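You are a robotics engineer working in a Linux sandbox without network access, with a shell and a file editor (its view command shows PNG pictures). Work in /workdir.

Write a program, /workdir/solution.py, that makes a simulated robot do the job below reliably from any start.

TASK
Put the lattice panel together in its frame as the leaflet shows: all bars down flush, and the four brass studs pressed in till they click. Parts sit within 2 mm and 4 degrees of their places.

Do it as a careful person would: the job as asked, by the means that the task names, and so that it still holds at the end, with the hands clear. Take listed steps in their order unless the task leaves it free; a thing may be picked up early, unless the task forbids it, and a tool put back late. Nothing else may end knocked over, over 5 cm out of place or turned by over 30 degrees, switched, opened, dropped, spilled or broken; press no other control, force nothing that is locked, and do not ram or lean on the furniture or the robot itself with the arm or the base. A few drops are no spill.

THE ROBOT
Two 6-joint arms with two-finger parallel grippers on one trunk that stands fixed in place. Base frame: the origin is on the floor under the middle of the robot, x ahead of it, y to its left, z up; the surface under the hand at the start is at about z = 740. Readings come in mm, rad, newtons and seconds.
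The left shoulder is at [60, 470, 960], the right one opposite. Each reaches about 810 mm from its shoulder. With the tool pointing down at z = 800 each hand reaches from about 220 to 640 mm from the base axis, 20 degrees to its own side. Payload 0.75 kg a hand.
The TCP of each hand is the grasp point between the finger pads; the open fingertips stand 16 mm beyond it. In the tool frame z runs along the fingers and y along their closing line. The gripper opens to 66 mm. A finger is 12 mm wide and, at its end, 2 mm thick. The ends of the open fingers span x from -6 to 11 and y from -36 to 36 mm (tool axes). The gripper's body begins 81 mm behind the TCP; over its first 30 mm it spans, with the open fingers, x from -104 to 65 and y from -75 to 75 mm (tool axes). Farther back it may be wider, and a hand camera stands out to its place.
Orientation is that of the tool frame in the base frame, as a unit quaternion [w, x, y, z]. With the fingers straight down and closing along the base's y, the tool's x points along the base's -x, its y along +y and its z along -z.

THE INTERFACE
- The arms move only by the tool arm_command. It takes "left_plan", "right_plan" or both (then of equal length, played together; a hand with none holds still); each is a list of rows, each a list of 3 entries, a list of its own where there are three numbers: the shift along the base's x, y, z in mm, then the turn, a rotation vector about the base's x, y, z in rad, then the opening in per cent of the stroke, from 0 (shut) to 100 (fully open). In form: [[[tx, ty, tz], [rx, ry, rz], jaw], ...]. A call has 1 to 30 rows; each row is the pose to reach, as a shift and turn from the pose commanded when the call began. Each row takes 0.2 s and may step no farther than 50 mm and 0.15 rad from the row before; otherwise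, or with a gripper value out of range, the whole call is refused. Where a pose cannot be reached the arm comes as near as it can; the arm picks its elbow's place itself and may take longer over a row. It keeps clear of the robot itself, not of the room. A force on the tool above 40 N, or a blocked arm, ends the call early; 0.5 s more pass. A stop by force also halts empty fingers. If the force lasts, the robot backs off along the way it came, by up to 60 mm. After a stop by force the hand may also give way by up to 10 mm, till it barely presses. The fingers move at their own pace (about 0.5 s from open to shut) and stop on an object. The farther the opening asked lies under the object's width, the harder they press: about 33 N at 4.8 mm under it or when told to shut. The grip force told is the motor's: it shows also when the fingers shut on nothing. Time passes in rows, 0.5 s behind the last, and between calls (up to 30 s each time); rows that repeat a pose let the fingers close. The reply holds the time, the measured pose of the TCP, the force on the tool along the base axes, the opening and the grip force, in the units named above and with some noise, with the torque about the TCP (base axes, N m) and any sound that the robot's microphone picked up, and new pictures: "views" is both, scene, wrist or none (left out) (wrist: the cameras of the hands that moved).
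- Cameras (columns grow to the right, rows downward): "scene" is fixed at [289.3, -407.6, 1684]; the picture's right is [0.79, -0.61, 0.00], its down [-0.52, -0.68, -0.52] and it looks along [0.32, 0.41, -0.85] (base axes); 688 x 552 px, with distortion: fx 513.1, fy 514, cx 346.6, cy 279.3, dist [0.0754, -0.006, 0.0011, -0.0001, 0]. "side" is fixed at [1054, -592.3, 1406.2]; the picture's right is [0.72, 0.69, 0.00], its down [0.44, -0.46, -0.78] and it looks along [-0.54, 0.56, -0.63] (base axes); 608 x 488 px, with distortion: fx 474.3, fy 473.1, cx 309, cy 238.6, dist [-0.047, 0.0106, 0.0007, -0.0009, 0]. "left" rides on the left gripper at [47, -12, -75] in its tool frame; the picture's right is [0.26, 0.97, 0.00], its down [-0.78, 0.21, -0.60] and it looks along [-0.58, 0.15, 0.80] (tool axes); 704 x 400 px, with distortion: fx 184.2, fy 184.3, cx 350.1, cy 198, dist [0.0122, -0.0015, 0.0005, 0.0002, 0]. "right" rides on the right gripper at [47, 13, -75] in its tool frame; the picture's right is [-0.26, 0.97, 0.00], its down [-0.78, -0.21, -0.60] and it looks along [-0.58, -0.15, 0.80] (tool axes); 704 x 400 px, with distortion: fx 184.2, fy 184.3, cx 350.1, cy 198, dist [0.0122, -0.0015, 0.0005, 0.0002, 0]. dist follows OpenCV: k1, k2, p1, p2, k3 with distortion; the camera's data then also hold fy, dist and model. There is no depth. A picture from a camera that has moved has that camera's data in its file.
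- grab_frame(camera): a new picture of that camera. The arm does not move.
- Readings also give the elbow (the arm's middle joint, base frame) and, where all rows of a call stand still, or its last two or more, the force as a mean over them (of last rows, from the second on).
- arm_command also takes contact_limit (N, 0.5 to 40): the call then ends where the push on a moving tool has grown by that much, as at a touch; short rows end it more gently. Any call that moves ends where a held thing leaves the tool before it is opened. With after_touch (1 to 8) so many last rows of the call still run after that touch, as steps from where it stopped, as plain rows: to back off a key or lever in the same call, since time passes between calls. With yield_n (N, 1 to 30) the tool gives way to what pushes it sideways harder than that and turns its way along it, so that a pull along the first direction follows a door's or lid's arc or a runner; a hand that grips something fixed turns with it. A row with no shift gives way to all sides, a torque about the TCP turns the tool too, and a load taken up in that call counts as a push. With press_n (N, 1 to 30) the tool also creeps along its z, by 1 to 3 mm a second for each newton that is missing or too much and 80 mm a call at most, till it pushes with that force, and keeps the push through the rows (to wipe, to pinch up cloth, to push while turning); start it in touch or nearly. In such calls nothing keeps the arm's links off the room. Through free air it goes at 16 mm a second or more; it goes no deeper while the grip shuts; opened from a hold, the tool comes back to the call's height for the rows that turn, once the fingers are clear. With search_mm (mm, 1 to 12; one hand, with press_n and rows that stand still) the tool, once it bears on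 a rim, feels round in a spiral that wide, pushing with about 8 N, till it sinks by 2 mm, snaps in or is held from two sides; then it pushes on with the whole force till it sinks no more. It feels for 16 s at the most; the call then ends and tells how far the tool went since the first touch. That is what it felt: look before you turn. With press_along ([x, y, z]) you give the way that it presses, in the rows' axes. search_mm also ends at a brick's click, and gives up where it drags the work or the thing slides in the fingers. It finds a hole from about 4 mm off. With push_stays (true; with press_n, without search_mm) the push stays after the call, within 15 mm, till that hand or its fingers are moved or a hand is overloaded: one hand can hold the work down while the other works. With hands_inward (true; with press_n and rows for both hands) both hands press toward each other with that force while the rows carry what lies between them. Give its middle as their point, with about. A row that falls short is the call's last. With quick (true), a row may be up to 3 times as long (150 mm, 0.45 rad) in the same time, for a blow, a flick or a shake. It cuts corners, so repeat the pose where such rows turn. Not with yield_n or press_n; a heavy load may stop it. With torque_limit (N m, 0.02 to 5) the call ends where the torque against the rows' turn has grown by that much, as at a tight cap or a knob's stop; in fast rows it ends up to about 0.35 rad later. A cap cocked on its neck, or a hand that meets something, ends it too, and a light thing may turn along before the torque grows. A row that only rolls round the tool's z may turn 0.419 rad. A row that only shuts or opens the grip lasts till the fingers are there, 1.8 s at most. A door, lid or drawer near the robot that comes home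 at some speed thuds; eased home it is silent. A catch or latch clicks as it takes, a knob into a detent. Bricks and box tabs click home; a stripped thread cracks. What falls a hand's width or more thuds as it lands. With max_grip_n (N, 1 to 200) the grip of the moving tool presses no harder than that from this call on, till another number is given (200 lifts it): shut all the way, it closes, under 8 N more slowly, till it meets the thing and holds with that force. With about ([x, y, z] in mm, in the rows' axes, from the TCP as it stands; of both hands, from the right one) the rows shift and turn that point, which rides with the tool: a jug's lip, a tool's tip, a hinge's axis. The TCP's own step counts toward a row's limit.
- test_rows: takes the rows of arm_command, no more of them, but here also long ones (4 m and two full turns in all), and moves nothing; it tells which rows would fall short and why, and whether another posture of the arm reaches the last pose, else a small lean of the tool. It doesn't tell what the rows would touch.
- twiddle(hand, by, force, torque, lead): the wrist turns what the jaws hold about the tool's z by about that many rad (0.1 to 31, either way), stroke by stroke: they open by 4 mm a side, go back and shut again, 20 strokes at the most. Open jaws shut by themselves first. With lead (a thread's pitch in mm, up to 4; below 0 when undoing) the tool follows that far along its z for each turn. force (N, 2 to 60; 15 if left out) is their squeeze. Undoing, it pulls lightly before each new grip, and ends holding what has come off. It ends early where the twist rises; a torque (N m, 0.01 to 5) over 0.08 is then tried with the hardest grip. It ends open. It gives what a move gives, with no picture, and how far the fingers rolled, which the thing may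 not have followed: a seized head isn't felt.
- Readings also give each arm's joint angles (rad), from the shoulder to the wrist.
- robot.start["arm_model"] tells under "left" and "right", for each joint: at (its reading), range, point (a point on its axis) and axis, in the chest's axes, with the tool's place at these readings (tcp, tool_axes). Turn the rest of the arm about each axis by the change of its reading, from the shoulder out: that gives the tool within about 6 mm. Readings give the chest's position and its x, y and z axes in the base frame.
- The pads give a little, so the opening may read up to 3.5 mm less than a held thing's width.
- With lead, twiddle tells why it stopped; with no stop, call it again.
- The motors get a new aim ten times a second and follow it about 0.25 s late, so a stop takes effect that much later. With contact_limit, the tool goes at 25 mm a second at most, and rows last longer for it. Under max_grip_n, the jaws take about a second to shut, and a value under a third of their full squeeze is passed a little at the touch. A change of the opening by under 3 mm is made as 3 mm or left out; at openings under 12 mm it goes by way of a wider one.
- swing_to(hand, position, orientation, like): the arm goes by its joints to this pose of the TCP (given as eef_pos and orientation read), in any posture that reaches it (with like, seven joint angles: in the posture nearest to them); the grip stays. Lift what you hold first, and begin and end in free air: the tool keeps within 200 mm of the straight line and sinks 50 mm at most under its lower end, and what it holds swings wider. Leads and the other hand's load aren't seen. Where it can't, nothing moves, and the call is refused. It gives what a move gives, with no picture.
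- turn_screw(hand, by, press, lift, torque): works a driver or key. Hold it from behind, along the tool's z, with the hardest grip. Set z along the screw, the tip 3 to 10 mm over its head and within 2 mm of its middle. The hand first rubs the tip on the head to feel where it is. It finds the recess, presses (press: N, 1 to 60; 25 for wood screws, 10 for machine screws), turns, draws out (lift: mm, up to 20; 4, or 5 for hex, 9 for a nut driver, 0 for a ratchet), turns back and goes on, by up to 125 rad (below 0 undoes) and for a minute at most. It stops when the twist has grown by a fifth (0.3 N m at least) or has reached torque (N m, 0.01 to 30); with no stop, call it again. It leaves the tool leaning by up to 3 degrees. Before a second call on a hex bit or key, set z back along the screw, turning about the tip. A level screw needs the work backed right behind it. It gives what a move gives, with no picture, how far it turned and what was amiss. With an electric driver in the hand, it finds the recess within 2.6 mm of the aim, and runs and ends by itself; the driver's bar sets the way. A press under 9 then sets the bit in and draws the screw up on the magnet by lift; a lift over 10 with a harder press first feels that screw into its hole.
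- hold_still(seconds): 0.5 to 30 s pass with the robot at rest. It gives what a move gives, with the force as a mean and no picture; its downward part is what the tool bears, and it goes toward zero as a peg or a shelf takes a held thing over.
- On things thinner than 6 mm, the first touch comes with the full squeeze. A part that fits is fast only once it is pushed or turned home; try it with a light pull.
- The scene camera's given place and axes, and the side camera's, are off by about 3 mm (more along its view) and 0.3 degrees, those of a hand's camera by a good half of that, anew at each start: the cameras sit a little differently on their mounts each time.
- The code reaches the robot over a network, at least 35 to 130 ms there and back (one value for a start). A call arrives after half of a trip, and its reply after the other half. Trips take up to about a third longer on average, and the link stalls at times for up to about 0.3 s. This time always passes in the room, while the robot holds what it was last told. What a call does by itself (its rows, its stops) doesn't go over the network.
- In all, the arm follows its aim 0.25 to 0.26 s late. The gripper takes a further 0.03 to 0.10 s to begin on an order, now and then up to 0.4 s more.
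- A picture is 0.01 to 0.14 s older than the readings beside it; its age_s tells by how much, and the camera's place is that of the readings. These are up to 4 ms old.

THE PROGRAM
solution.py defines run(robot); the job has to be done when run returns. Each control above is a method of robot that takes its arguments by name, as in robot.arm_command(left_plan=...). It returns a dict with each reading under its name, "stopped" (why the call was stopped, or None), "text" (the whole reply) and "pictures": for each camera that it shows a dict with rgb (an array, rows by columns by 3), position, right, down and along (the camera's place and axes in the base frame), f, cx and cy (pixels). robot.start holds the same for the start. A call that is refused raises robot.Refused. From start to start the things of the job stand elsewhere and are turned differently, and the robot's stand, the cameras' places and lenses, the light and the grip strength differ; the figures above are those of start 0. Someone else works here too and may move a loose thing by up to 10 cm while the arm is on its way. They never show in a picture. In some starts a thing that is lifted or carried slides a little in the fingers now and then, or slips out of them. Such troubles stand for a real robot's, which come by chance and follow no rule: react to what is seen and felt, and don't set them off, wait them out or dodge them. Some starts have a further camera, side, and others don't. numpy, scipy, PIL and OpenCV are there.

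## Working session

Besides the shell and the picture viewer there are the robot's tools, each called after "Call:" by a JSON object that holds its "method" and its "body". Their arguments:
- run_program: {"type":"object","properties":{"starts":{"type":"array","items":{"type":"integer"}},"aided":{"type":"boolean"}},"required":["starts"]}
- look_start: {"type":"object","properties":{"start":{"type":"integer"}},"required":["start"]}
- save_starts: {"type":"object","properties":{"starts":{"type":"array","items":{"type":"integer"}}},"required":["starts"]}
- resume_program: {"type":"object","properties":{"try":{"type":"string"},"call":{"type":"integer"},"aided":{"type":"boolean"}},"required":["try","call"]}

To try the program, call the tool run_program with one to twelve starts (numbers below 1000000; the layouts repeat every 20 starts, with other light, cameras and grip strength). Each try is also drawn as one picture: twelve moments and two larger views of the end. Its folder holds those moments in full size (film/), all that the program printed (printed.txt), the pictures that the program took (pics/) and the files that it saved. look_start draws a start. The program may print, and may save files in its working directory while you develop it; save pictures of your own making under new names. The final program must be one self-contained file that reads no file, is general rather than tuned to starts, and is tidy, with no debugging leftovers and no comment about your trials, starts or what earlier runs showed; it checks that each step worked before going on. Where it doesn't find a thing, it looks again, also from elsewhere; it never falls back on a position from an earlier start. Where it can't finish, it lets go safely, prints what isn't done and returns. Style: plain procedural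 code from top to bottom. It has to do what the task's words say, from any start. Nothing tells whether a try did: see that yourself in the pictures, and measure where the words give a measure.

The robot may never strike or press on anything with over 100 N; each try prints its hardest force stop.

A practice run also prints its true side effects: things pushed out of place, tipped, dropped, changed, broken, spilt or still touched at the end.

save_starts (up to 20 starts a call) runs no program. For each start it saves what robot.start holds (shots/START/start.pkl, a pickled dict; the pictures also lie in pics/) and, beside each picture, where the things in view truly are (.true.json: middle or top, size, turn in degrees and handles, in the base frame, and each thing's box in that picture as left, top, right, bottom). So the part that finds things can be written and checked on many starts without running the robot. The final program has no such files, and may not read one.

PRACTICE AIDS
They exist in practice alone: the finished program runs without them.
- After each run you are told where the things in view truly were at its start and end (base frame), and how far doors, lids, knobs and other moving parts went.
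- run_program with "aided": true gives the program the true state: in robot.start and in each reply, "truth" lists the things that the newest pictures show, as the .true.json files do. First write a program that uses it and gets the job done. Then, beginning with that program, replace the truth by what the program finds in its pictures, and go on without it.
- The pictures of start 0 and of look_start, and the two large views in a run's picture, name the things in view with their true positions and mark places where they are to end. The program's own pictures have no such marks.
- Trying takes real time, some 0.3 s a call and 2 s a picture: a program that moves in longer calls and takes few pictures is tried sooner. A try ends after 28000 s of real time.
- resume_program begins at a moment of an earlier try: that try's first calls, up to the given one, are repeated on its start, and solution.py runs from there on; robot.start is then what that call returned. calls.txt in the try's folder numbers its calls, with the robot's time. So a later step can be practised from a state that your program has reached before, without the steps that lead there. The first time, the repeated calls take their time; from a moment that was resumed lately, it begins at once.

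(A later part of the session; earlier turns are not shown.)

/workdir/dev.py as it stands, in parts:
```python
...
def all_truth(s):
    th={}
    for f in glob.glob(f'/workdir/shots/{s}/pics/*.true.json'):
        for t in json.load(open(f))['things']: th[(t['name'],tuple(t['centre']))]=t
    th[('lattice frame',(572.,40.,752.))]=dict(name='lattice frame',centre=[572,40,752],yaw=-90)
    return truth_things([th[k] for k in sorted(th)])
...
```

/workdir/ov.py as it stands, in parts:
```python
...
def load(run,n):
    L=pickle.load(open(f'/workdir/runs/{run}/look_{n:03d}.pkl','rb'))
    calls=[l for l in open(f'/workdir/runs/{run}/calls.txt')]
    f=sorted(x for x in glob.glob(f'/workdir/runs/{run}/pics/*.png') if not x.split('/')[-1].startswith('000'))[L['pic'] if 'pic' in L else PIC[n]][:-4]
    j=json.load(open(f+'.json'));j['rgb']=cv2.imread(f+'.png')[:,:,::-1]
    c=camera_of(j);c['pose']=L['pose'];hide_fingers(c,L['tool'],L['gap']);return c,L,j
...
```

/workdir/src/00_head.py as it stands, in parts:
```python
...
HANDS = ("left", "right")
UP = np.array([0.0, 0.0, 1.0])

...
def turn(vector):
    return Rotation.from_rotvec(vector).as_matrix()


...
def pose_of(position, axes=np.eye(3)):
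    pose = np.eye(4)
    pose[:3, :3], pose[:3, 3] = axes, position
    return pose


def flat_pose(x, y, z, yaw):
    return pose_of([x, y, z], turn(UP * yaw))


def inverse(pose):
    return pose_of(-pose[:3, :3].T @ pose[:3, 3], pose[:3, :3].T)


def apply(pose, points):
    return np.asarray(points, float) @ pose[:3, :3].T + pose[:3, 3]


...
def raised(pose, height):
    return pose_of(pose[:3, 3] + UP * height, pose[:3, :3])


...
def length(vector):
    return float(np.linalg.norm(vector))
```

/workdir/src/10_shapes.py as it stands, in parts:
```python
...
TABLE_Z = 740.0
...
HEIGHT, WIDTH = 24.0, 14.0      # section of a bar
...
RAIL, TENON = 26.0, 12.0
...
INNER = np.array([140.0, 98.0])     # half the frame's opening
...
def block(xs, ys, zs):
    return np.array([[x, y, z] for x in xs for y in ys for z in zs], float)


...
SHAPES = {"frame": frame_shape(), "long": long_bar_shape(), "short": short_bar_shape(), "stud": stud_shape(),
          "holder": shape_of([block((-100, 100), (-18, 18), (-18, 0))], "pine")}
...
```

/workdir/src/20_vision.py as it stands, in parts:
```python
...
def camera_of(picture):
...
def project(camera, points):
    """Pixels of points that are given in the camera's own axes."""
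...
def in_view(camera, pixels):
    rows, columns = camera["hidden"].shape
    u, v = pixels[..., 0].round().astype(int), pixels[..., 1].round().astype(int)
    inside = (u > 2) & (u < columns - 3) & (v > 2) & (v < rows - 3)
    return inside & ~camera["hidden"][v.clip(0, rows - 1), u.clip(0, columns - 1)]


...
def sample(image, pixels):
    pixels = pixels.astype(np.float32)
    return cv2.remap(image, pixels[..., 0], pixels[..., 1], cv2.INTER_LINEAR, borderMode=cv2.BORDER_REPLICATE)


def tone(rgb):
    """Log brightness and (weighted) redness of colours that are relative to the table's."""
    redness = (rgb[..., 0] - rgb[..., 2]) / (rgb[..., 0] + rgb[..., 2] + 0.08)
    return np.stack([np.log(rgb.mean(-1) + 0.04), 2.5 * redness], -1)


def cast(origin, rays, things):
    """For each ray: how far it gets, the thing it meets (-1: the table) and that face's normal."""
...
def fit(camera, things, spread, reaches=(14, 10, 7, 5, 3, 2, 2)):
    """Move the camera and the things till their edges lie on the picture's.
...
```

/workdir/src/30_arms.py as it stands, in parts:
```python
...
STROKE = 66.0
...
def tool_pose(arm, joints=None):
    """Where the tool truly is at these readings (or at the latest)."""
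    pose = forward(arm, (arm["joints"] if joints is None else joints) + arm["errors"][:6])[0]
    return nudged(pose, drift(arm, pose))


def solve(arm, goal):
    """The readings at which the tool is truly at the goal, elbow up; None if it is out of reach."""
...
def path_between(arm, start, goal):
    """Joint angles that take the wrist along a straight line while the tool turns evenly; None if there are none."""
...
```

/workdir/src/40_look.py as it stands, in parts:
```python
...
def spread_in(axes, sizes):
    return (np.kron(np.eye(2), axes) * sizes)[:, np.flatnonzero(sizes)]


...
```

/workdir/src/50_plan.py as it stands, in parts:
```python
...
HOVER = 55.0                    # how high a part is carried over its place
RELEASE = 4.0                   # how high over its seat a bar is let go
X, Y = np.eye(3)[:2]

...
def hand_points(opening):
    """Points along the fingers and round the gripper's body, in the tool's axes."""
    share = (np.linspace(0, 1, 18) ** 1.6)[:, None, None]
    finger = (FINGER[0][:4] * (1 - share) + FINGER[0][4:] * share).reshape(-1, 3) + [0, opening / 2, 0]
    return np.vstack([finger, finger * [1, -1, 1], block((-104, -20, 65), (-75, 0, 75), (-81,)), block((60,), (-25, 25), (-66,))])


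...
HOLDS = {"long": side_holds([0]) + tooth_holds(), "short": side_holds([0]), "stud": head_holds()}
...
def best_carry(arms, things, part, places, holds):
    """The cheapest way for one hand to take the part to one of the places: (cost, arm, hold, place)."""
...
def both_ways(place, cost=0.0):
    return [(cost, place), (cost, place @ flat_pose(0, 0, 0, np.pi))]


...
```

View /workdir/start0/pics/000_scene.png

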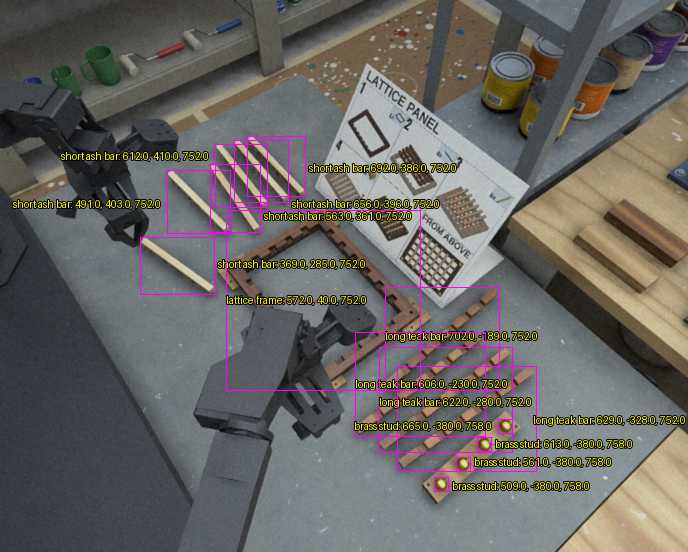

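```bash
cd /workdir && cat runs/019_start1/trace.txt; ls runs/019_start1 runs/019_start1/film; nproc; free -g
```

```text
travel True
  look 6 l m0.78/1367 shift 4.0 55 F [-2.3  1.8 -1.2]
travel True
  look 8 l m0.85/992 shift 2.6 3 F [-4.2  2.3 -0.8]
travel True
  look 10 l m0.87/1134 shift 0.5 2 F [ 1.3 -1.4 -0.1]
travel True
  look 13 r m0.85/1508 shift 1.6 17 F [ 0.9  1.4 -1. ]
travel True
  look 15 r m0.88/741 shift 1.0 3 F [-0.4 -0.6  0.5]
travel True
  look 17 r m0.88/1528 shift 0.7 2 F [ 2.3  2.5 -0.5]
CARRY call 17 t 37 long [ 536.9 -181.6] -> [509.  40.] right side k=-2 lean=20 head=-0 cost 1.8
  look 19 r m0.81/1148 shift 0.5 2 | m0.73/339 x -0.1 y [ 0.  -0.7] z [0. 0.] F [ 1.9  0.9 -0.5]
  settle 1 True [ 0.3  0.3 -0.7  0.3  0.3 -0.7]
  settle 1 True [ 0.4  0.1 -0.4  0.4  0.1 -0.4]
  gap 13.2
  look 27 r m0.84/827 shift 0.5 2 held m0.74/176 grip p [ 0.1 -0.   0.5] r [0. 4. 3.] | m0.74/176 x -1.0 y [-0.4  1.2] z [55.7 55.9] F [-4.7 -4.9  0.4]
  settle 0 True [-1.2  0.7 -2.6 -1.2 -0.1 -1.7]
  moved True x -4.6 y [-0.3  0. ] z [17.8 -0.9]
  moved True x 1.2 y [ 0.9 -0.3] z [15.   0.8]
  settle 2 True [-0.   0.8 -1.4 -0.   0.8 -1.4]
  moved True x 1.0 y [ 0.8 -1. ] z [0.3 1.1]
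  look 34 r m0.83/691 shift 0.7 1 held m0.72/168 grip p [-0.3 -0.2  0.8] r [2. 5. 4.] | m0.72/168 x 0.0 y [ 0.5 -0.9] z [0.5 1.8] F [-3.9 -5.1  0.2]
  refit m0.72/166 x -0.0 y [ 0.5 -0.6] z [0.7 1.5]
seat True
  look 37 r m0.77/984 shift 0.8 1 | m0.72/292 x -0.3 y [ 0.  -0.4] z [0. 0.] F [-2.  -0.5 -1.9]
  refit m0.73/295 x -0.9 y [ 0.3 -0.6] z [ 1.5 -0.6]
  TRUTH [508.  41. 752.] yaw 90 tilt 0
CARRY call 38 t 65 long [ 616.3 -229.7] -> [551.  40.] right side k=-2 lean=35 head=-0 cost 4.3
  look 40 r m0.88/1315 shift 0.7 2 | m0.72/236 x 0.8 y [-0.7 -0.9] z [0. 0.] F [-0.6 -0.4 -1.2]
  settle 3 True [ 0.1 -0.8 -1.1  0.1 -0.8 -1.1]
  settle 3 True [-0.2  0.3  0.7 -0.2  0.3  0.7]
  gap 13.2
  look 52 r m0.82/988 shift 0.8 1 held m0.62/167 grip p [-1.4 -0.1 -0.4] r [-0. -0. -1.] | m0.62/167 x -5.5 y [-0.5 -1.2] z [49.4 48.3] F [ 4.8  2.7 -0.9]
  settle 2 True [-0.1 -0.1 -0.6 -0.1 -0.4 -0.1]
  moved True x -3.8 y [-0.7 -0.5] z [17.4  0.5]
  moved True x 0.4 y [ 0.2 -2. ] z [15.1 -0.5]
  settle 0 True [ 0.1  0.3 -2.9  0.1  0.3 -2.9]
  moved True x 0.9 y [ 0.5 -1.9] z [-0.4  2.6]
  look 59 r m0.88/800 shift 0.5 1 held m0.73/144 grip p [-2.  -0.1  0.7] r [ 1. -6.  2.] | m0.73/144 x 0.0 y [ 0.4 -0.9] z [0.3 1.6] F [ 3.4  0.7 -0.2]
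  refit m0.74/144 x 0.1 y [ 0.4 -0.5] z [0.2 2. ]
seat True
  look 62 r m0.80/1030 shift 0.2 1 | m0.63/216 x -0.3 y [0.4 0.1] z [0. 0.] F [10.3  6.4 -1.5]
  refit m0.63/216 x -0.4 y [0.4 0. ] z [ 0. -0.]
  TRUTH [550.  41. 752.] yaw 90 tilt 0
CARRY call 63 t 102 long [ 568.5 -280.7] -> [593.  40.] right tooth k=-2 lean=40 head=-90 cost 8.7
take failed gap 21.0
  TRUTH [ 568. -280.  752.] yaw -3 tilt 0
CARRY call 66 t 105 long [ 568. -280.] -> [593.  40.] right tooth k=-2 lean=40 head=-90 cost 8.7
take failed gap 33.0
  TRUTH [ 568. -280.  752.] yaw -3 tilt 0
CARRY call 69 t 108 long [ 568. -280.] -> [593.  40.] right tooth k=-2 lean=40 head=-90 cost 8.7
take failed gap 33.0
  TRUTH [ 568. -280.  752.] yaw -3 tilt 0
CARRY call 72 t 111 long [ 568. -280.] -> [593.  40.] right tooth k=-2 lean=40 head=-90 cost 8.7
take failed gap 33.0
  MOVE FAILED
  TRUTH [ 568. -280.  752.] yaw -3 tilt 0
CARRY call 74 t 112 long [ 568. -280.] -> [393. -60.] right side k=0 lean=15 head=-0 cost 12.6
  look 76 r m0.88/1208 shift 1.1 2 | m0.79/337 x 0.5 y [ 0.2 -1.5] z [0. 0.] F [ 2.3  0.2 -0.1]
  settle 0 True [-0.6  0.6 -1.3 -0.6  0.6 -1.3]
  settle 3 True [-0.2 -0.3 -1.1 -0.2 -0.3 -1.1]
  gap 13.2
  look 85 r m0.82/1052 shift 0.9 3 held m0.73/215 grip p [0.1 0.  0.6] r [-1.  4.  3.] | m0.73/215 x -1.5 y [-0.2  2.5] z [55.4 54.3] F [-0.3  0.3 -0.7]
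  settle 0 True [-1.7  1.4 -2.6 -1.7  1.1 -0.8]
  look 90 r m0.81/1162 shift 0.1 1 | m0.70/273 x 0.7 y [-0.1 -0.7] z [0. 0.] F [ 1.9  1.9 -0.7]
  TRUTH [392. -58. 752.] yaw 90 tilt 0
CARRY call 91 t 137 long [393.4 -59.3] -> [635.  40.] left tooth k=2 lean=35 head=-90 cost 6.5
  look 94 l m0.85/1478 shift 0.7 2 | m0.95/464 x 0.1 y [-0.1 -0.1] z [0. 0.] F [-2.2  4.2 -1.5]
  settle 0 True [ 1.6  1.  -2.   1.6  1.  -2. ]
  settle 0 True [-0.5 -0.5  0.4 -0.5 -0.5  0.4]
  gap 26.3
  look 100 l m0.82/1213 shift 1.1 2 held m0.77/409 grip p [-0.3  0.2 -0.5] r [ 1. 16. -1.] | m0.77/409 x 0.0 y [-4.1 -3.2] z [51.8 53.7] F [ 0.4 -0.4 -0.6]
  settle 5 True [-0.5  1.1 -1.1 -0.5  1.1 -1.4]
  moved True x 2.9 y [-0.4  0.1] z [ 1.8 20.2]
  moved True x -1.9 y [-0.1  2.2] z [ 2.9 15.8]
  settle 1 True [-0.1  0.9 -0.1 -0.1  0.9 -0.1]
  moved True x -2.2 y [-0.4 -0.1] z [2.4 0.5]
  look 111 l m0.86/1059 shift 2.0 3 held m0.81/395 grip p [-0.2  0.1 -0.4] r [-5. 13.  0.] | m0.81/395 x -0.2 y [-0.1  0.4] z [3.7 0.4] F [ 1.4  2.  -1.6]
  refit m0.82/395 x -0.2 y [0.  0.2] z [3.8 0.3]
seat True
  look 114 l m0.90/1561 shift 0.3 2 | m0.86/463 x -0.4 y [0.1 0. ] z [0. 0.] F [ 3.8 -4.  -1.4]
  refit m0.86/463 x -0.4 y [ 0.2 -0.1] z [ 0.1 -0.2]
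  TRUTH [634.  39. 752.] yaw 90 tilt 0
CARRY call 115 t 173 short [385.  337.3] -> [572.  19.] left side k=2 lean=20 head=180 cost 5.7
  look 117 l m0.65/504 shift 0.9 2 | m0.62/199 x -0.6 y [-0.4  0.2] z [0. 0.] F [ 0.8 -0.1 -0.4]
  settle 1 True [ 0.2 -0.5 -0.1  0.2 -0.5 -0.1]
  settle 1 True [-1.1 -0.8 -0.2 -1.1 -0.8 -0.2]
  gap 13.2
  look 125 l m0.85/1874 shift 0.3 2 held m0.37/57 grip p [-0.6 -0.7 -1.1] r [-1.  2. -4.] | m0.37/57 x 2.1 y [1.1 1.7] z [58.8 59.3] F [-9.5 11.5  0.6]
  settle 1 True [ 1.3 -0.5  0.5  1.3 -0.8 -0.3]
  moved True x 0.8 y [-0.4 -0.5] z [ 4.2 20.7]
  moved True x -1.6 y [-0.5 -1. ] z [ 3.  18.5]
  settle 1 True [-0.7 -0.7 -0.  -0.7 -0.7 -0. ]
  moved True x -2.7 y [-0.  -0.2] z [10.   8.5]
  look 132 l m0.83/1574 shift 2.2 2 held m0.78/41 grip p [-0.2 -0.2 -1. ] r [1. 9. 1.] | m0.78/41 x -1.2 y [-0.3  0.2] z [12.8  9.6] F [-5.2  2.5  7.2]
  refit m0.79/42 x -1.2 y [-0.3  0.2] z [13.1  9.6]
  settle 3 True [-0.2 -0.3 -0.2 -0.2 -0.7 -0.6]
  moved True x 1.1 y [-0.5 -0. ] z [ 4.1 21.1]
  moved True x -1.1 y [-1.3 -1.1] z [ 3.5 19.1]
  settle 5 False [-4.2 -2.  -0.9 -4.2 -2.  -0.9]
  moved True x -5.9 y [-2.1 -1.2] z [13.7 10.3]
  look 146 l m0.83/1673 shift 1.2 2 held m0.60/58 grip p [-1.6 -0.1 -0.5] r [ 0. 34.  1.] | m0.60/58 x -5.3 y [-1.5  0. ] z [18.1  9.7] F [-7.7  8.8  3.7]
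  refit m0.64/58 x -5.5 y [-1.3  0.1] z [20.6  9.5]
  settle 1 True [ 1.2  0.4 -0.2  1.2  0.8 -0.3]
  moved True x -0.1 y [-0.5 -0.2] z [ 2.5 19.7]
  moved False x -0.1 y [-0.5 -0.2] z [ 2.5 19.7]
  settle 0 True [ 0.  -1.   1.7  0.  -1.   1.7]
  moved True x -6.1 y [-0.3 -0.3] z [14.9 10.1]
  look 152 l m0.83/1680 shift 0.5 1 held m0.59/56 grip p [-2.4  0.  -0.4] r [ 1. 83.  2.] | m0.59/56 x -5.2 y [-0.   0.1] z [22.1  9.1] F [-1.8  1.3  5.6]
  refit m0.65/60 x -5.7 y [0.4 0.1] z [27.9  8.5]
  MOVE FAILED
  settle 0 False [-9.2  2.4  3.7 -7.3  2.7 32.6]
  moved False x -4.6 y [1.9 1.5] z [49.3 30.4]
  moved False x -4.6 y [1.9 1.5] z [49.3 30.4]
  settle 0 False [-3.1  2.4 11.8 -3.1  2.4 11.8]
  moved False x -4.6 y [1.9 1.5] z [49.3 30.4]
  look 154 l m0.83/1902 shift 0.4 1 held m0.58/65 grip p [-1.9  0.1 -0.5] r [ -0. 106.  -1.] | m0.58/65 x -4.9 y [2.2 1.8] z [48.1 30.5] F [ 2.9 -3.8 -0.6]
  refit m0.59/64 x -4.7 y [2.1 1.8] z [45.5 31.1]
seat False
  look 158 l m0.77/2081 shift 0.4 1 | m0.02/113 x 0.0 y [0. 0.] z [0. 0.] F [  9.3 -12.   -0.2]
  refit m0.06/146 x -0.1 y [-0.1 -0.1] z [12.  12.5]
  TRUTH [576.  23. 769.] yaw -180 tilt 54
NOT SEATED
runs/019_start1:
calls.txt
drv.pkl
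film
film.png
look_006.pkl
look_008.pkl
look_010.pkl
look_013.pkl
look_015.pkl
look_017.pkl
look_019.pkl
look_027.pkl
look_034.pkl
look_037.pkl
look_040.pkl
look_052.pkl
look_059.pkl
look_062.pkl
look_076.pkl
look_085.pkl
look_090.pkl
look_094.pkl
look_100.pkl
look_111.pkl
look_114.pkl
look_117.pkl
look_125.pkl
look_132.pkl
look_146.pkl
look_152.pkl
look_154.pkl
look_158.pkl
pics
printed.txt
solution.py
trace.txt

runs/019_start1/film:
00_0s.png
01_20s.png
02_42s.png
03_65s.png
04_81s.png
05_100s.png
06_108s.png
07_119s.png
08_138s.png
09_174s.png
10_206s.png
11_232s.png
2
               total        used        free      shared  buff/cache   available
Mem:               3           0           3           0           0           3
Swap:              0           0           0
```

```bash
cd /workdir && rm -f fitted.pkl && cat t2.py && cat > t3.py <<'E'
exec(open('/workdir/dev.py').read())
L=pickle.load(open('runs/019_start1/look_062.pkl','rb'));B=pickle.loads(L['before']);arm=B['arm'];things=B['things']
print([(t['kind'],t['state'],t['pose'][:3,3].round()) for t in things])
bar=[t for t in things if t['kind']=='long' and abs(t['pose'][1,3]+280)<5][0]
slot=things[0]['pose']@flat_pose(0,21,0,0)
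cost,a,hold,place=best_carry([arm],things,bar,both_ways(slot),HOLDS['long'])
goal=raised(bar['pose']@hold['take'],HOVER)
print(cost,arm['joints'],solve(arm,goal),solve(arm,place@hold['pose']),arm['range'].T)
p=path_between(arm,tool_pose(arm),goal);print(None if p is None else np.array(p))
to=inverse(things[0]['pose']);pts=hand_points(STROKE)
for j in p or []:
    x,y,z=apply(to@tool_pose(arm,j),pts).T;print(HEIGHT+8-z.min(),np.max((y - INNER[1] - RAIL - 20 - 0.35 * z) - 2 * (np.abs(x) - 290).clip(0)))
E
python3 t3.py; sed -n 60,70p runs/019_start1/calls.txt | cut -c1-200
```

```text
exec(open('dev.py').read())
def desc(h):
    T=h['take'];z=T[:3,2]
    return '%s k=%d lean=%.0f head=%.0f'%('tooth' if h['across'][0] else 'side',round(h['pads'][0]/42),np.degrees(np.arccos(-h['pose'][2,2])),np.degrees(np.arctan2(-h['pose'][1,0],-h['pose'][0,0])))+(' roll=%.0f'%np.degrees(np.arcsin(T[2,1])) if abs(T[2,1])>.01 else '')
for st in map(int,sys.argv[1:]):
    s=pickle.load(open(f'shots/{st}/start.pkl','rb'))
    class R: start=s
    arms=[arm_of(R,h) for h in HANDS]
    th=all_truth(st);th=[t for t in th if t['kind']=='frame']+[t for t in th if t['kind']!='frame']
    for t in th:t['state']='loose'
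    F=th[0]['pose']
    slots=[('long',F@flat_pose(0,y,0,0)) for y in LONG_PLACES]+[('short',F@flat_pose(SHORT_PLACES[i],0,0,np.pi/2)) for i in (3,2,1,0,4,5)]
    print('start',st,[sum(t['kind']==k for t in th) for k in ('long','short','stud')])
    for kind,slot in slots:
        t0=time.time()
        c=[t for t in th if t['kind']==kind and t['state']=='loose']
        if not c: continue
        c.sort(key=lambda t:t['pose'][0,3] if kind=='short' else -t['pose'][1,3]);bar=c[0]
        for _ in range(3):
            cost,arm,hold,place,last=plan_carry(arms,th,bar,slot)
            if arm is None: print('  NO PLAN',kind,bar['pose'][:2,3],np.degrees(yaw_of(bar['pose'])));break
            print('  %s %s %4.0f -> %s %s %s cost %.1f  %.1fs'%(kind,bar['pose'][:2,3],np.degrees(yaw_of(bar['pose'])),place[:2,3],arm['hand'],desc(hold),cost,time.time()-t0))
            bar['pose']=place
            if last:break
        bar['state']='home';bar['pose']=slot
[('frame', 'fixed', array([572.,  40., 752.])), ('long', 'home', array([509.,  40., 752.])), ('long', 'home', array([551.,  40., 752.])), ('long', 'loose', array([ 569., -281.,  752.])), ('long', 'loose', array([ 612., -329.,  752.])), ('short', 'loose', array([384., 338., 752.])), ('short', 'loose', array([513., 415., 752.])), ('short', 'loose', array([574., 402., 752.])), ('short', 'loose', array([611., 363., 752.])), ('short', 'loose', array([646., 365., 752.])), ('short', 'loose', array([709., 385., 752.])), ('stud', 'loose', array([ 509., -381.,  758.])), ('stud', 'loose', array([ 561., -381.,  758.])), ('stud', 'loose', array([ 613., -380.,  758.])), ('stud', 'loose', array([ 665., -380.,  758.])), ('holder', 'loose', array([ 588., -381.,  758.]))]
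8.659787754385956 [ 0.57  1.05  0.8   0.61  1.02 -1.26] [ 0.65  0.87  1.13 -0.5   1.61  2.37] [ 0.82  1.17  0.73 -0.67  0.84  1.16] [[-3.05 -1.82  0.03 -3.05 -1.83 -3.05]
 [ 3.05  1.22  3.11  3.05  2.2   3.05]]
None
60 99.8 s arm_command
61 101.8 s arm_command
62 101.8 s grab_frame
63 102.6 s grab_frame
64 104.0 s arm_command
65 105.4 s arm_command
66 105.5 s grab_frame
67 106.6 s arm_command
68 108.0 s arm_command
69 108.1 s grab_frame
70 109.2 s arm_command
```

```bash
cd /workdir && cat > t4.py <<'E'
exec(open('/workdir/dev.py').read())
xs,ys=np.arange(180,900,2.),np.arange(-600,660,2.)
G=np.stack(np.meshgrid(xs,ys,indexing='ij'),-1)
ims=[]
for st in (0,4,7,11,13,18):
    s=pickle.load(open(f'shots/{st}/start.pkl','rb'));c=camera_of(s['pictures']['scene'])
    P=np.concatenate([G,np.full(G.shape[:2]+(1,),764.)],-1)
    px=project(c,apply(inverse(c['pose']),P));im=sample(c['image'],px)*in_view(c,px)[...,None]
    ims.append(np.clip(im[::-1,::-1,::-1]*125,0,255).astype(np.uint8))
cv2.imwrite('/tmp/o.png',np.vstack([np.hstack(ims[i:i+2]) for i in (0,2,4)]))
# tone statistics of top faces
for st in range(20):
    s=pickle.load(open(f'shots/{st}/start.pkl','rb'));out=''
    for cam in ('scene',):
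        c=camera_of(s['pictures'][cam]);th=all_truth(st)
        fit(c,th,spread_in(np.eye(3),(3,3,3,.005,.005,.005)))
        for k,pts in (('frame',[[x,y,12] for x in range(-140,141,20) for y in (117,-117)]),('long',[[x+d,0,12] for x in range(-84,85,42) for d in (-6,0,6)]),('short',[[x,0,12] for x in range(-90,91,10)]),('stud',[[x,y,13] for x in (-4,0,4) for y in (-4,0,4)])):
            P=np.vstack([apply(t['pose'],pts) for t in th if t['kind']==k]);px=project(c,apply(inverse(c['pose']),P))
            out+=' %s %s'%(k,np.median(tone(sample(c['image'],px[None]))[0],0))
        print(st,c['pose'][:3,3].round(),out,'m%.2f'%c['match'], 'side' in s['pictures'])
E
python3 t4.py
```

```text
0 [ 290. -405. 1678.]  frame [-0.18  0.44] long [0.19 0.63] short [0.47 0.37] stud [0.3  0.76] m0.73 True
1 [ -265. -1059.  1924.]  frame [-0.2   0.22] long [0.22 0.68] short [0.56 0.26] stud [0.07 0.85] m0.69 True
2 [ 193. -196. 1978.]  frame [-0.12  0.42] long [0.2  0.66] short [0.46 0.4 ] stud [0.39 0.72] m0.81 True
3 [  97. -563. 1977.]  frame [-0.18  0.45] long [0.2  0.68] short [0.51 0.42] stud [0.33 0.99] m0.76 True
4 [ 146. -596. 1969.]  frame [-0.16  0.48] long [0.19 0.66] short [0.49 0.34] stud [0.33 0.67] m0.76 True
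5 [ 121. -329. 1694.]  frame [-0.11  0.34] long [0.24 0.64] short [0.53 0.4 ] stud [0.43 0.83] m0.70 True
6 [ 101. -768. 1809.]  frame [-0.22  0.51] long [0.15 0.75] short [0.48 0.26] stud [0.18 0.77] m0.75 True
7 [ 104. -651. 1917.]  frame [-0.13  0.43] long [0.22 0.71] short [0.55 0.44] stud [0.36 1.01] m0.79 True
8 [ -16. -657. 1717.]  frame [-0.22  0.54] long [0.11 0.73] short [0.54 0.42] stud [0.09 1.05] m0.86 True
9 [ 270. -478. 1668.]  frame [-0.2   0.51] long [0.17 0.66] short [0.49 0.29] stud [0.27 0.58] m0.81 True
10 [ 173. -825. 1715.]  frame [-0.23  0.57] long [0.2  0.76] short [0.53 0.42] stud [0.4 0.9] m0.88 True
11 [ 153. -122. 2161.]  frame [-0.12  0.39] long [0.19 0.65] short [0.5  0.37] stud [0.37 0.79] m0.74 True
12 [ 271. -424. 1712.]  frame [-0.15  0.44] long [0.2  0.63] short [0.52 0.39] stud [0.3  0.76] m0.74 True
13 [ 297. -724. 1404.]  frame [-0.24  0.57] long [0.12 0.78] short [0.53 0.43] stud [0.28 1.03] m0.88 True
14 [ -10. -609. 1760.]  frame [-0.18  0.49] long [0.16 0.74] short [0.49 0.41] stud [0.23 0.98] m0.85 True
15 [  82. -593. 1928.]  frame [-0.15  0.43] long [0.19 0.73] short [0.54 0.43] stud [0.29 0.97] m0.79 True
16 [ 262. -520. 1672.]  frame [-0.17  0.48] long [0.17 0.67] short [0.54 0.37] stud [0.31 0.74] m0.82 True
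17 [ 236. -650. 1450.]  frame [-0.23  0.56] long [0.18 0.73] short [0.51 0.42] stud [0.23 1.06] m0.80 True
18 [ 331. -528. 1637.]  frame [-0.18  0.5 ] long [0.2  0.67] short [0.51 0.34] stud [0.3 0.7] m0.81 True
19 [  31. -604. 1789.]  frame [-0.2  0.5] long [0.12 0.73] short [0.46 0.38] stud [0.15 0.87] m0.84 True
```

View /tmp/o.png

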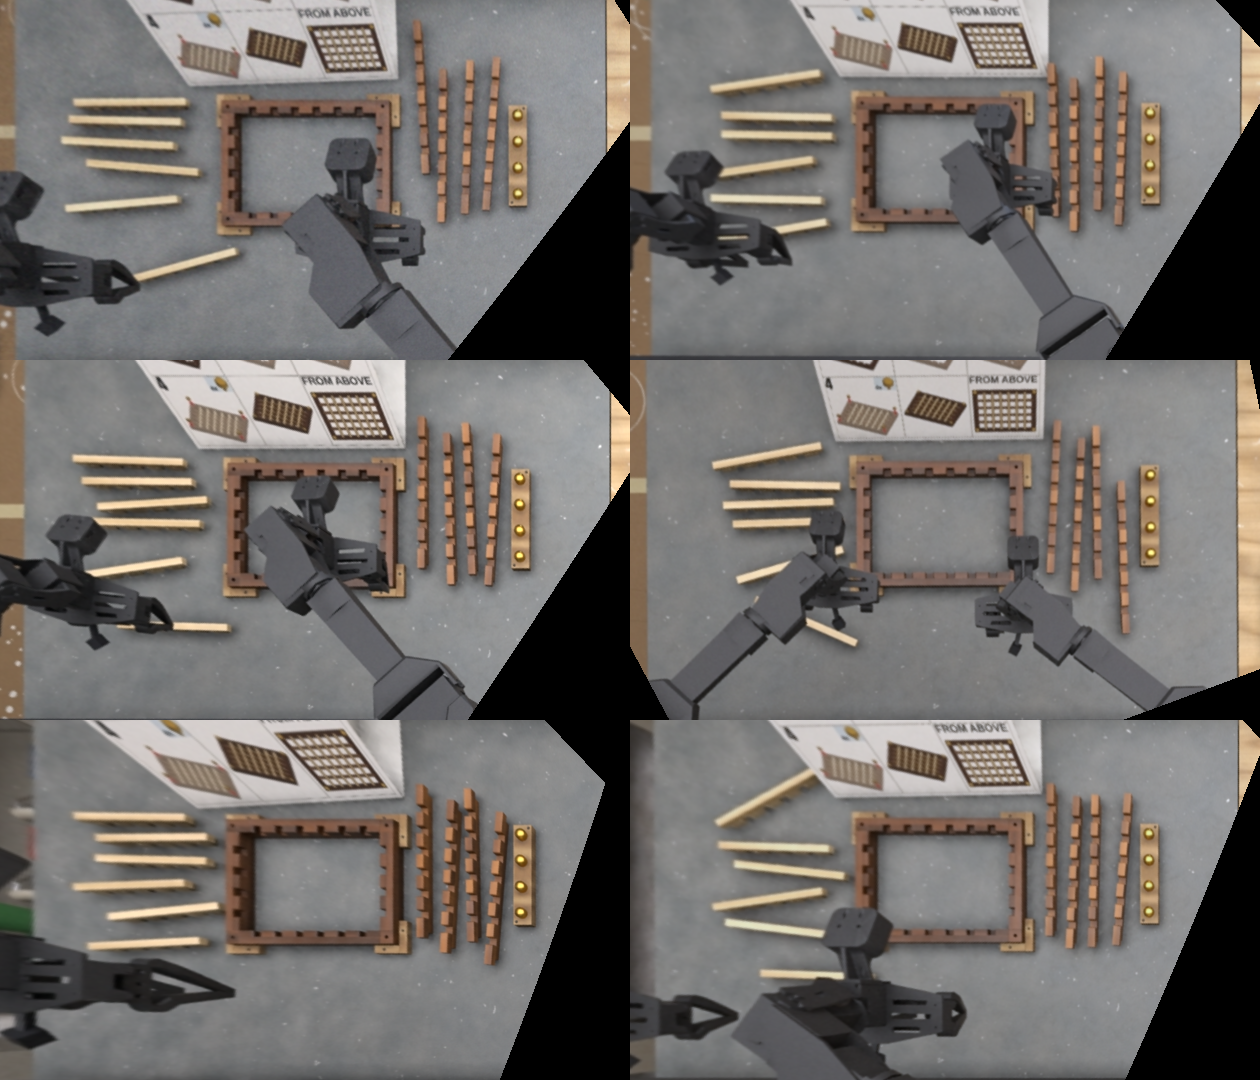

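```bash
cd /workdir && cat > src/45_find.py <<'E'


# ---------------------------------------------------------------- finding things

CELL = 2.0
AREA = np.dstack(np.meshgrid(np.arange(170, 900, CELL), np.arange(-600, 640, CELL)))    # the table within reach
COUNTS = {"frame": 1, "stud": 4, "short": 6, "long": 4}
TOP_TONES = {"frame": (-0.2, 0.48), "long": (0.15, 0.7), "short": (0.55, 0.38)}


def resting(kind, quarters):
    """The pose of a part that lies on the table, rolled over by so many quarter turns."""
    pose = pose_of([0, 0, 0], turn(X * quarters * np.pi / 2))
    return raised(pose, TABLE_Z - apply(pose, SHAPES[kind]["points"])[:, 2].min())


def likeness(camera, kind, level):
    """For each cell of the area: how much the picture shows the colour of this kind at that level."""
    pixels = project(camera, apply(inverse(camera["pose"]), np.dstack([AREA, np.full(AREA.shape[:2], level)])))
    rgb = sample(camera["image"], pixels)
    if kind == "stud":
        like = (((rgb[..., 1] - rgb[..., 2]) / (rgb[..., 1] + rgb[..., 2] + 0.2) - 0.12) / 0.15).clip(0, 1)
    else:
        like = np.exp(-0.5 * (((tone(rgb) - TOP_TONES[kind]) / (0.22, 0.22)) ** 2).sum(2))
    return (like * in_view(camera, pixels)).astype(np.float32)


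def top_view(kind, pose):
    """The level of a part's top, and weights that count for its top and against a band round that."""
    reach = int(np.linalg.norm(SHAPES[kind]["points"], axis=1).max() / CELL) + 5
    cells = CELL * np.arange(-reach, reach + 1)
    rays = block(cells, cells, (-1e4,))
    heights = (1 - cast(UP * (TABLE_Z + 1e4), rays, [{"kind": kind, "pose": pose}])[0]).reshape(len(cells), -1).T * 1e4
    top = (heights > heights.max() - (12 if kind == "stud" else 4)).astype(np.float32)
    band = cv2.dilate(top, np.ones((7, 7), np.uint8)) - top
    return TABLE_Z + heights.max(), top / top.sum() - band / band.sum()


def candidates(camera, kind, pose, count):
    """Poses, shifted and turned from this one, at which the picture looks most like the part: (score, pose)."""
    level, weights = top_view(kind, pose)
    like, middle = likeness(camera, kind, level - 4 * (kind == "stud")), (len(weights) - 1) / 2
    best, yaws = np.zeros_like(like), np.zeros_like(like)
    for yaw in [0.0] if kind == "stud" else np.arange(0, 180 if abs(pose[2, 2]) > 0.5 else 360, 2.5):
        turned = cv2.warpAffine(weights, cv2.getRotationMatrix2D((middle, middle), -yaw, 1), weights.shape)
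        score = cv2.filter2D(like, -1, turned, borderType=cv2.BORDER_CONSTANT)
        yaws[score > best], best = yaw, np.maximum(best, score)
    peaks = np.argwhere((best > 0.15) & (best == cv2.dilate(best, np.ones((9, 9), np.uint8))))
    peaks = sorted(map(tuple, peaks), key=lambda peak: -best[peak])[:count]
    return [(best[peak], flat_pose(*AREA[peak], 0, np.radians(yaws[peak])) @ pose) for peak in peaks]
E
sed -i 's/^X, Y = np.eye(3)\[:2\]$//' src/50_plan.py && sed -i 's/^UP = np.array(\[0.0, 0.0, 1.0\])$/X, Y, UP = np.eye(3)/' src/00_head.py
cat > t5.py <<'E'
exec(open('/workdir/dev.py').read())
for st in map(int,sys.argv[2:]):
    s=pickle.load(open(f'shots/{st}/start.pkl','rb'));c=camera_of(s['pictures'][sys.argv[1]]);th=all_truth(st)
    print('start',st)
    for k in COUNTS:
        t0=time.time();C=candidates(c,k,resting(k,0) if k!='stud' else flat_pose(0,0,758,0),COUNTS[k]+4);o=''
        for sc,p in C:
            d=min(length(t['pose'][:2,3]-p[:2,3]) for t in th if t['kind']==k);o+=' %.2f/%.0f'%(sc,d)
        print('  ',k,'%.1fs'%(time.time()-t0),o)
E
python3 t5.py scene 0 1 2 4 11 13 18
```

```text
start 0
   frame 0.7s  0.46/8 0.25/66 0.23/52 0.22/50 0.21/34
   stud 0.0s  0.76/4 0.75/4 0.72/4 0.72/4 0.49/638
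   short 0.6s  0.73/3 0.72/16 0.72/13 0.71/13 0.70/15 0.68/12 0.38/959 0.37/914 0.35/945 0.35/929
   long 0.5s  0.60/6 0.55/5 0.54/6 0.51/6 0.47/46 0.47/40 0.44/47 0.44/40
start 1
   frame 0.7s  0.34/16 0.24/57 0.19/27 0.19/46 0.17/58
   stud 0.0s  0.60/16 0.55/16 0.55/16 0.54/16 0.52/657 0.47/152 0.46/196 0.45/147
   short 0.6s  0.67/19 0.55/29 0.48/9 0.48/46 0.44/948 0.42/934 0.41/940 0.41/962 0.41/958 0.41/957
   long 0.5s  0.60/12 0.58/15 0.55/13 0.51/16 0.47/39 0.45/38 0.44/37 0.43/45
start 2
   frame 0.7s  0.53/12 0.29/54 0.29/33 0.27/68 0.26/96
   stud 0.0s  0.75/9 0.74/9 0.72/9 0.70/9 0.61/614
   short 0.6s  0.75/15 0.74/13 0.72/15 0.68/16 0.68/31 0.46/79 0.46/52 0.46/19 0.31/917 0.31/916
   long 0.5s  0.64/11 0.60/11 0.57/10 0.49/37 0.48/40 0.48/11 0.48/49 0.46/38
start 4
   frame 0.7s  0.47/10 0.25/41 0.25/45 0.24/85 0.24/54
   stud 0.0s  0.74/5 0.71/5 0.70/5 0.68/5 0.45/596 0.16/188
   short 0.6s  0.73/9 0.67/10 0.67/12 0.62/9 0.58/15 0.58/27 0.42/940 0.42/939 0.35/12 0.34/33
   long 0.5s  0.68/10 0.61/9 0.55/10 0.53/34 0.50/47 0.49/51 0.47/35 0.45/9
start 11
   frame 0.7s  0.43/0 0.25/42 0.24/42 0.22/59 0.22/72
   stud 0.0s  0.78/1 0.78/4 0.75/4 0.74/1 0.54/554
   short 0.6s  0.81/1 0.76/1 0.76/1 0.55/59 0.55/17 0.39/3 0.39/111 0.39/16 0.39/45 0.39/78
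   long 0.5s  0.60/4 0.58/4 0.52/4 0.49/4 0.48/40 0.46/46 0.46/38 0.45/40
start 13
   frame 0.7s  0.58/4 0.29/40 0.26/64 0.26/40 0.24/57
   stud 0.0s  0.81/7 0.75/7 0.75/7 0.74/7 0.40/726 0.38/195 0.36/185 0.35/184
   short 0.6s  0.79/4 0.79/4 0.75/6 0.75/5 0.74/4 0.73/5 0.16/131 0.15/270 0.15/461
   long 0.5s  0.67/6 0.66/6 0.53/5 0.52/6 0.50/48 0.50/38 0.49/38 0.47/48
start 18
   frame 0.7s  0.52/8 0.28/41 0.26/45 0.26/64 0.25/54
   stud 0.0s  0.75/5 0.72/5 0.72/5 0.72/5 0.46/627 0.19/570 0.19/194 0.17/564
   short 0.6s  0.71/8 0.70/9 0.69/9 0.62/9 0.54/11 0.54/25 0.52/28 0.51/57 0.30/936 0.30/925
   long 0.5s  0.63/8 0.58/8 0.55/7 0.52/7 0.47/36 0.47/50 0.47/50 0.45/36/workdir/src/20_vision.py:76: RuntimeWarning: divide by zero encountered in divide
  crossing = -(planes[..., :3] @ start + planes[..., 3]) / slope
```

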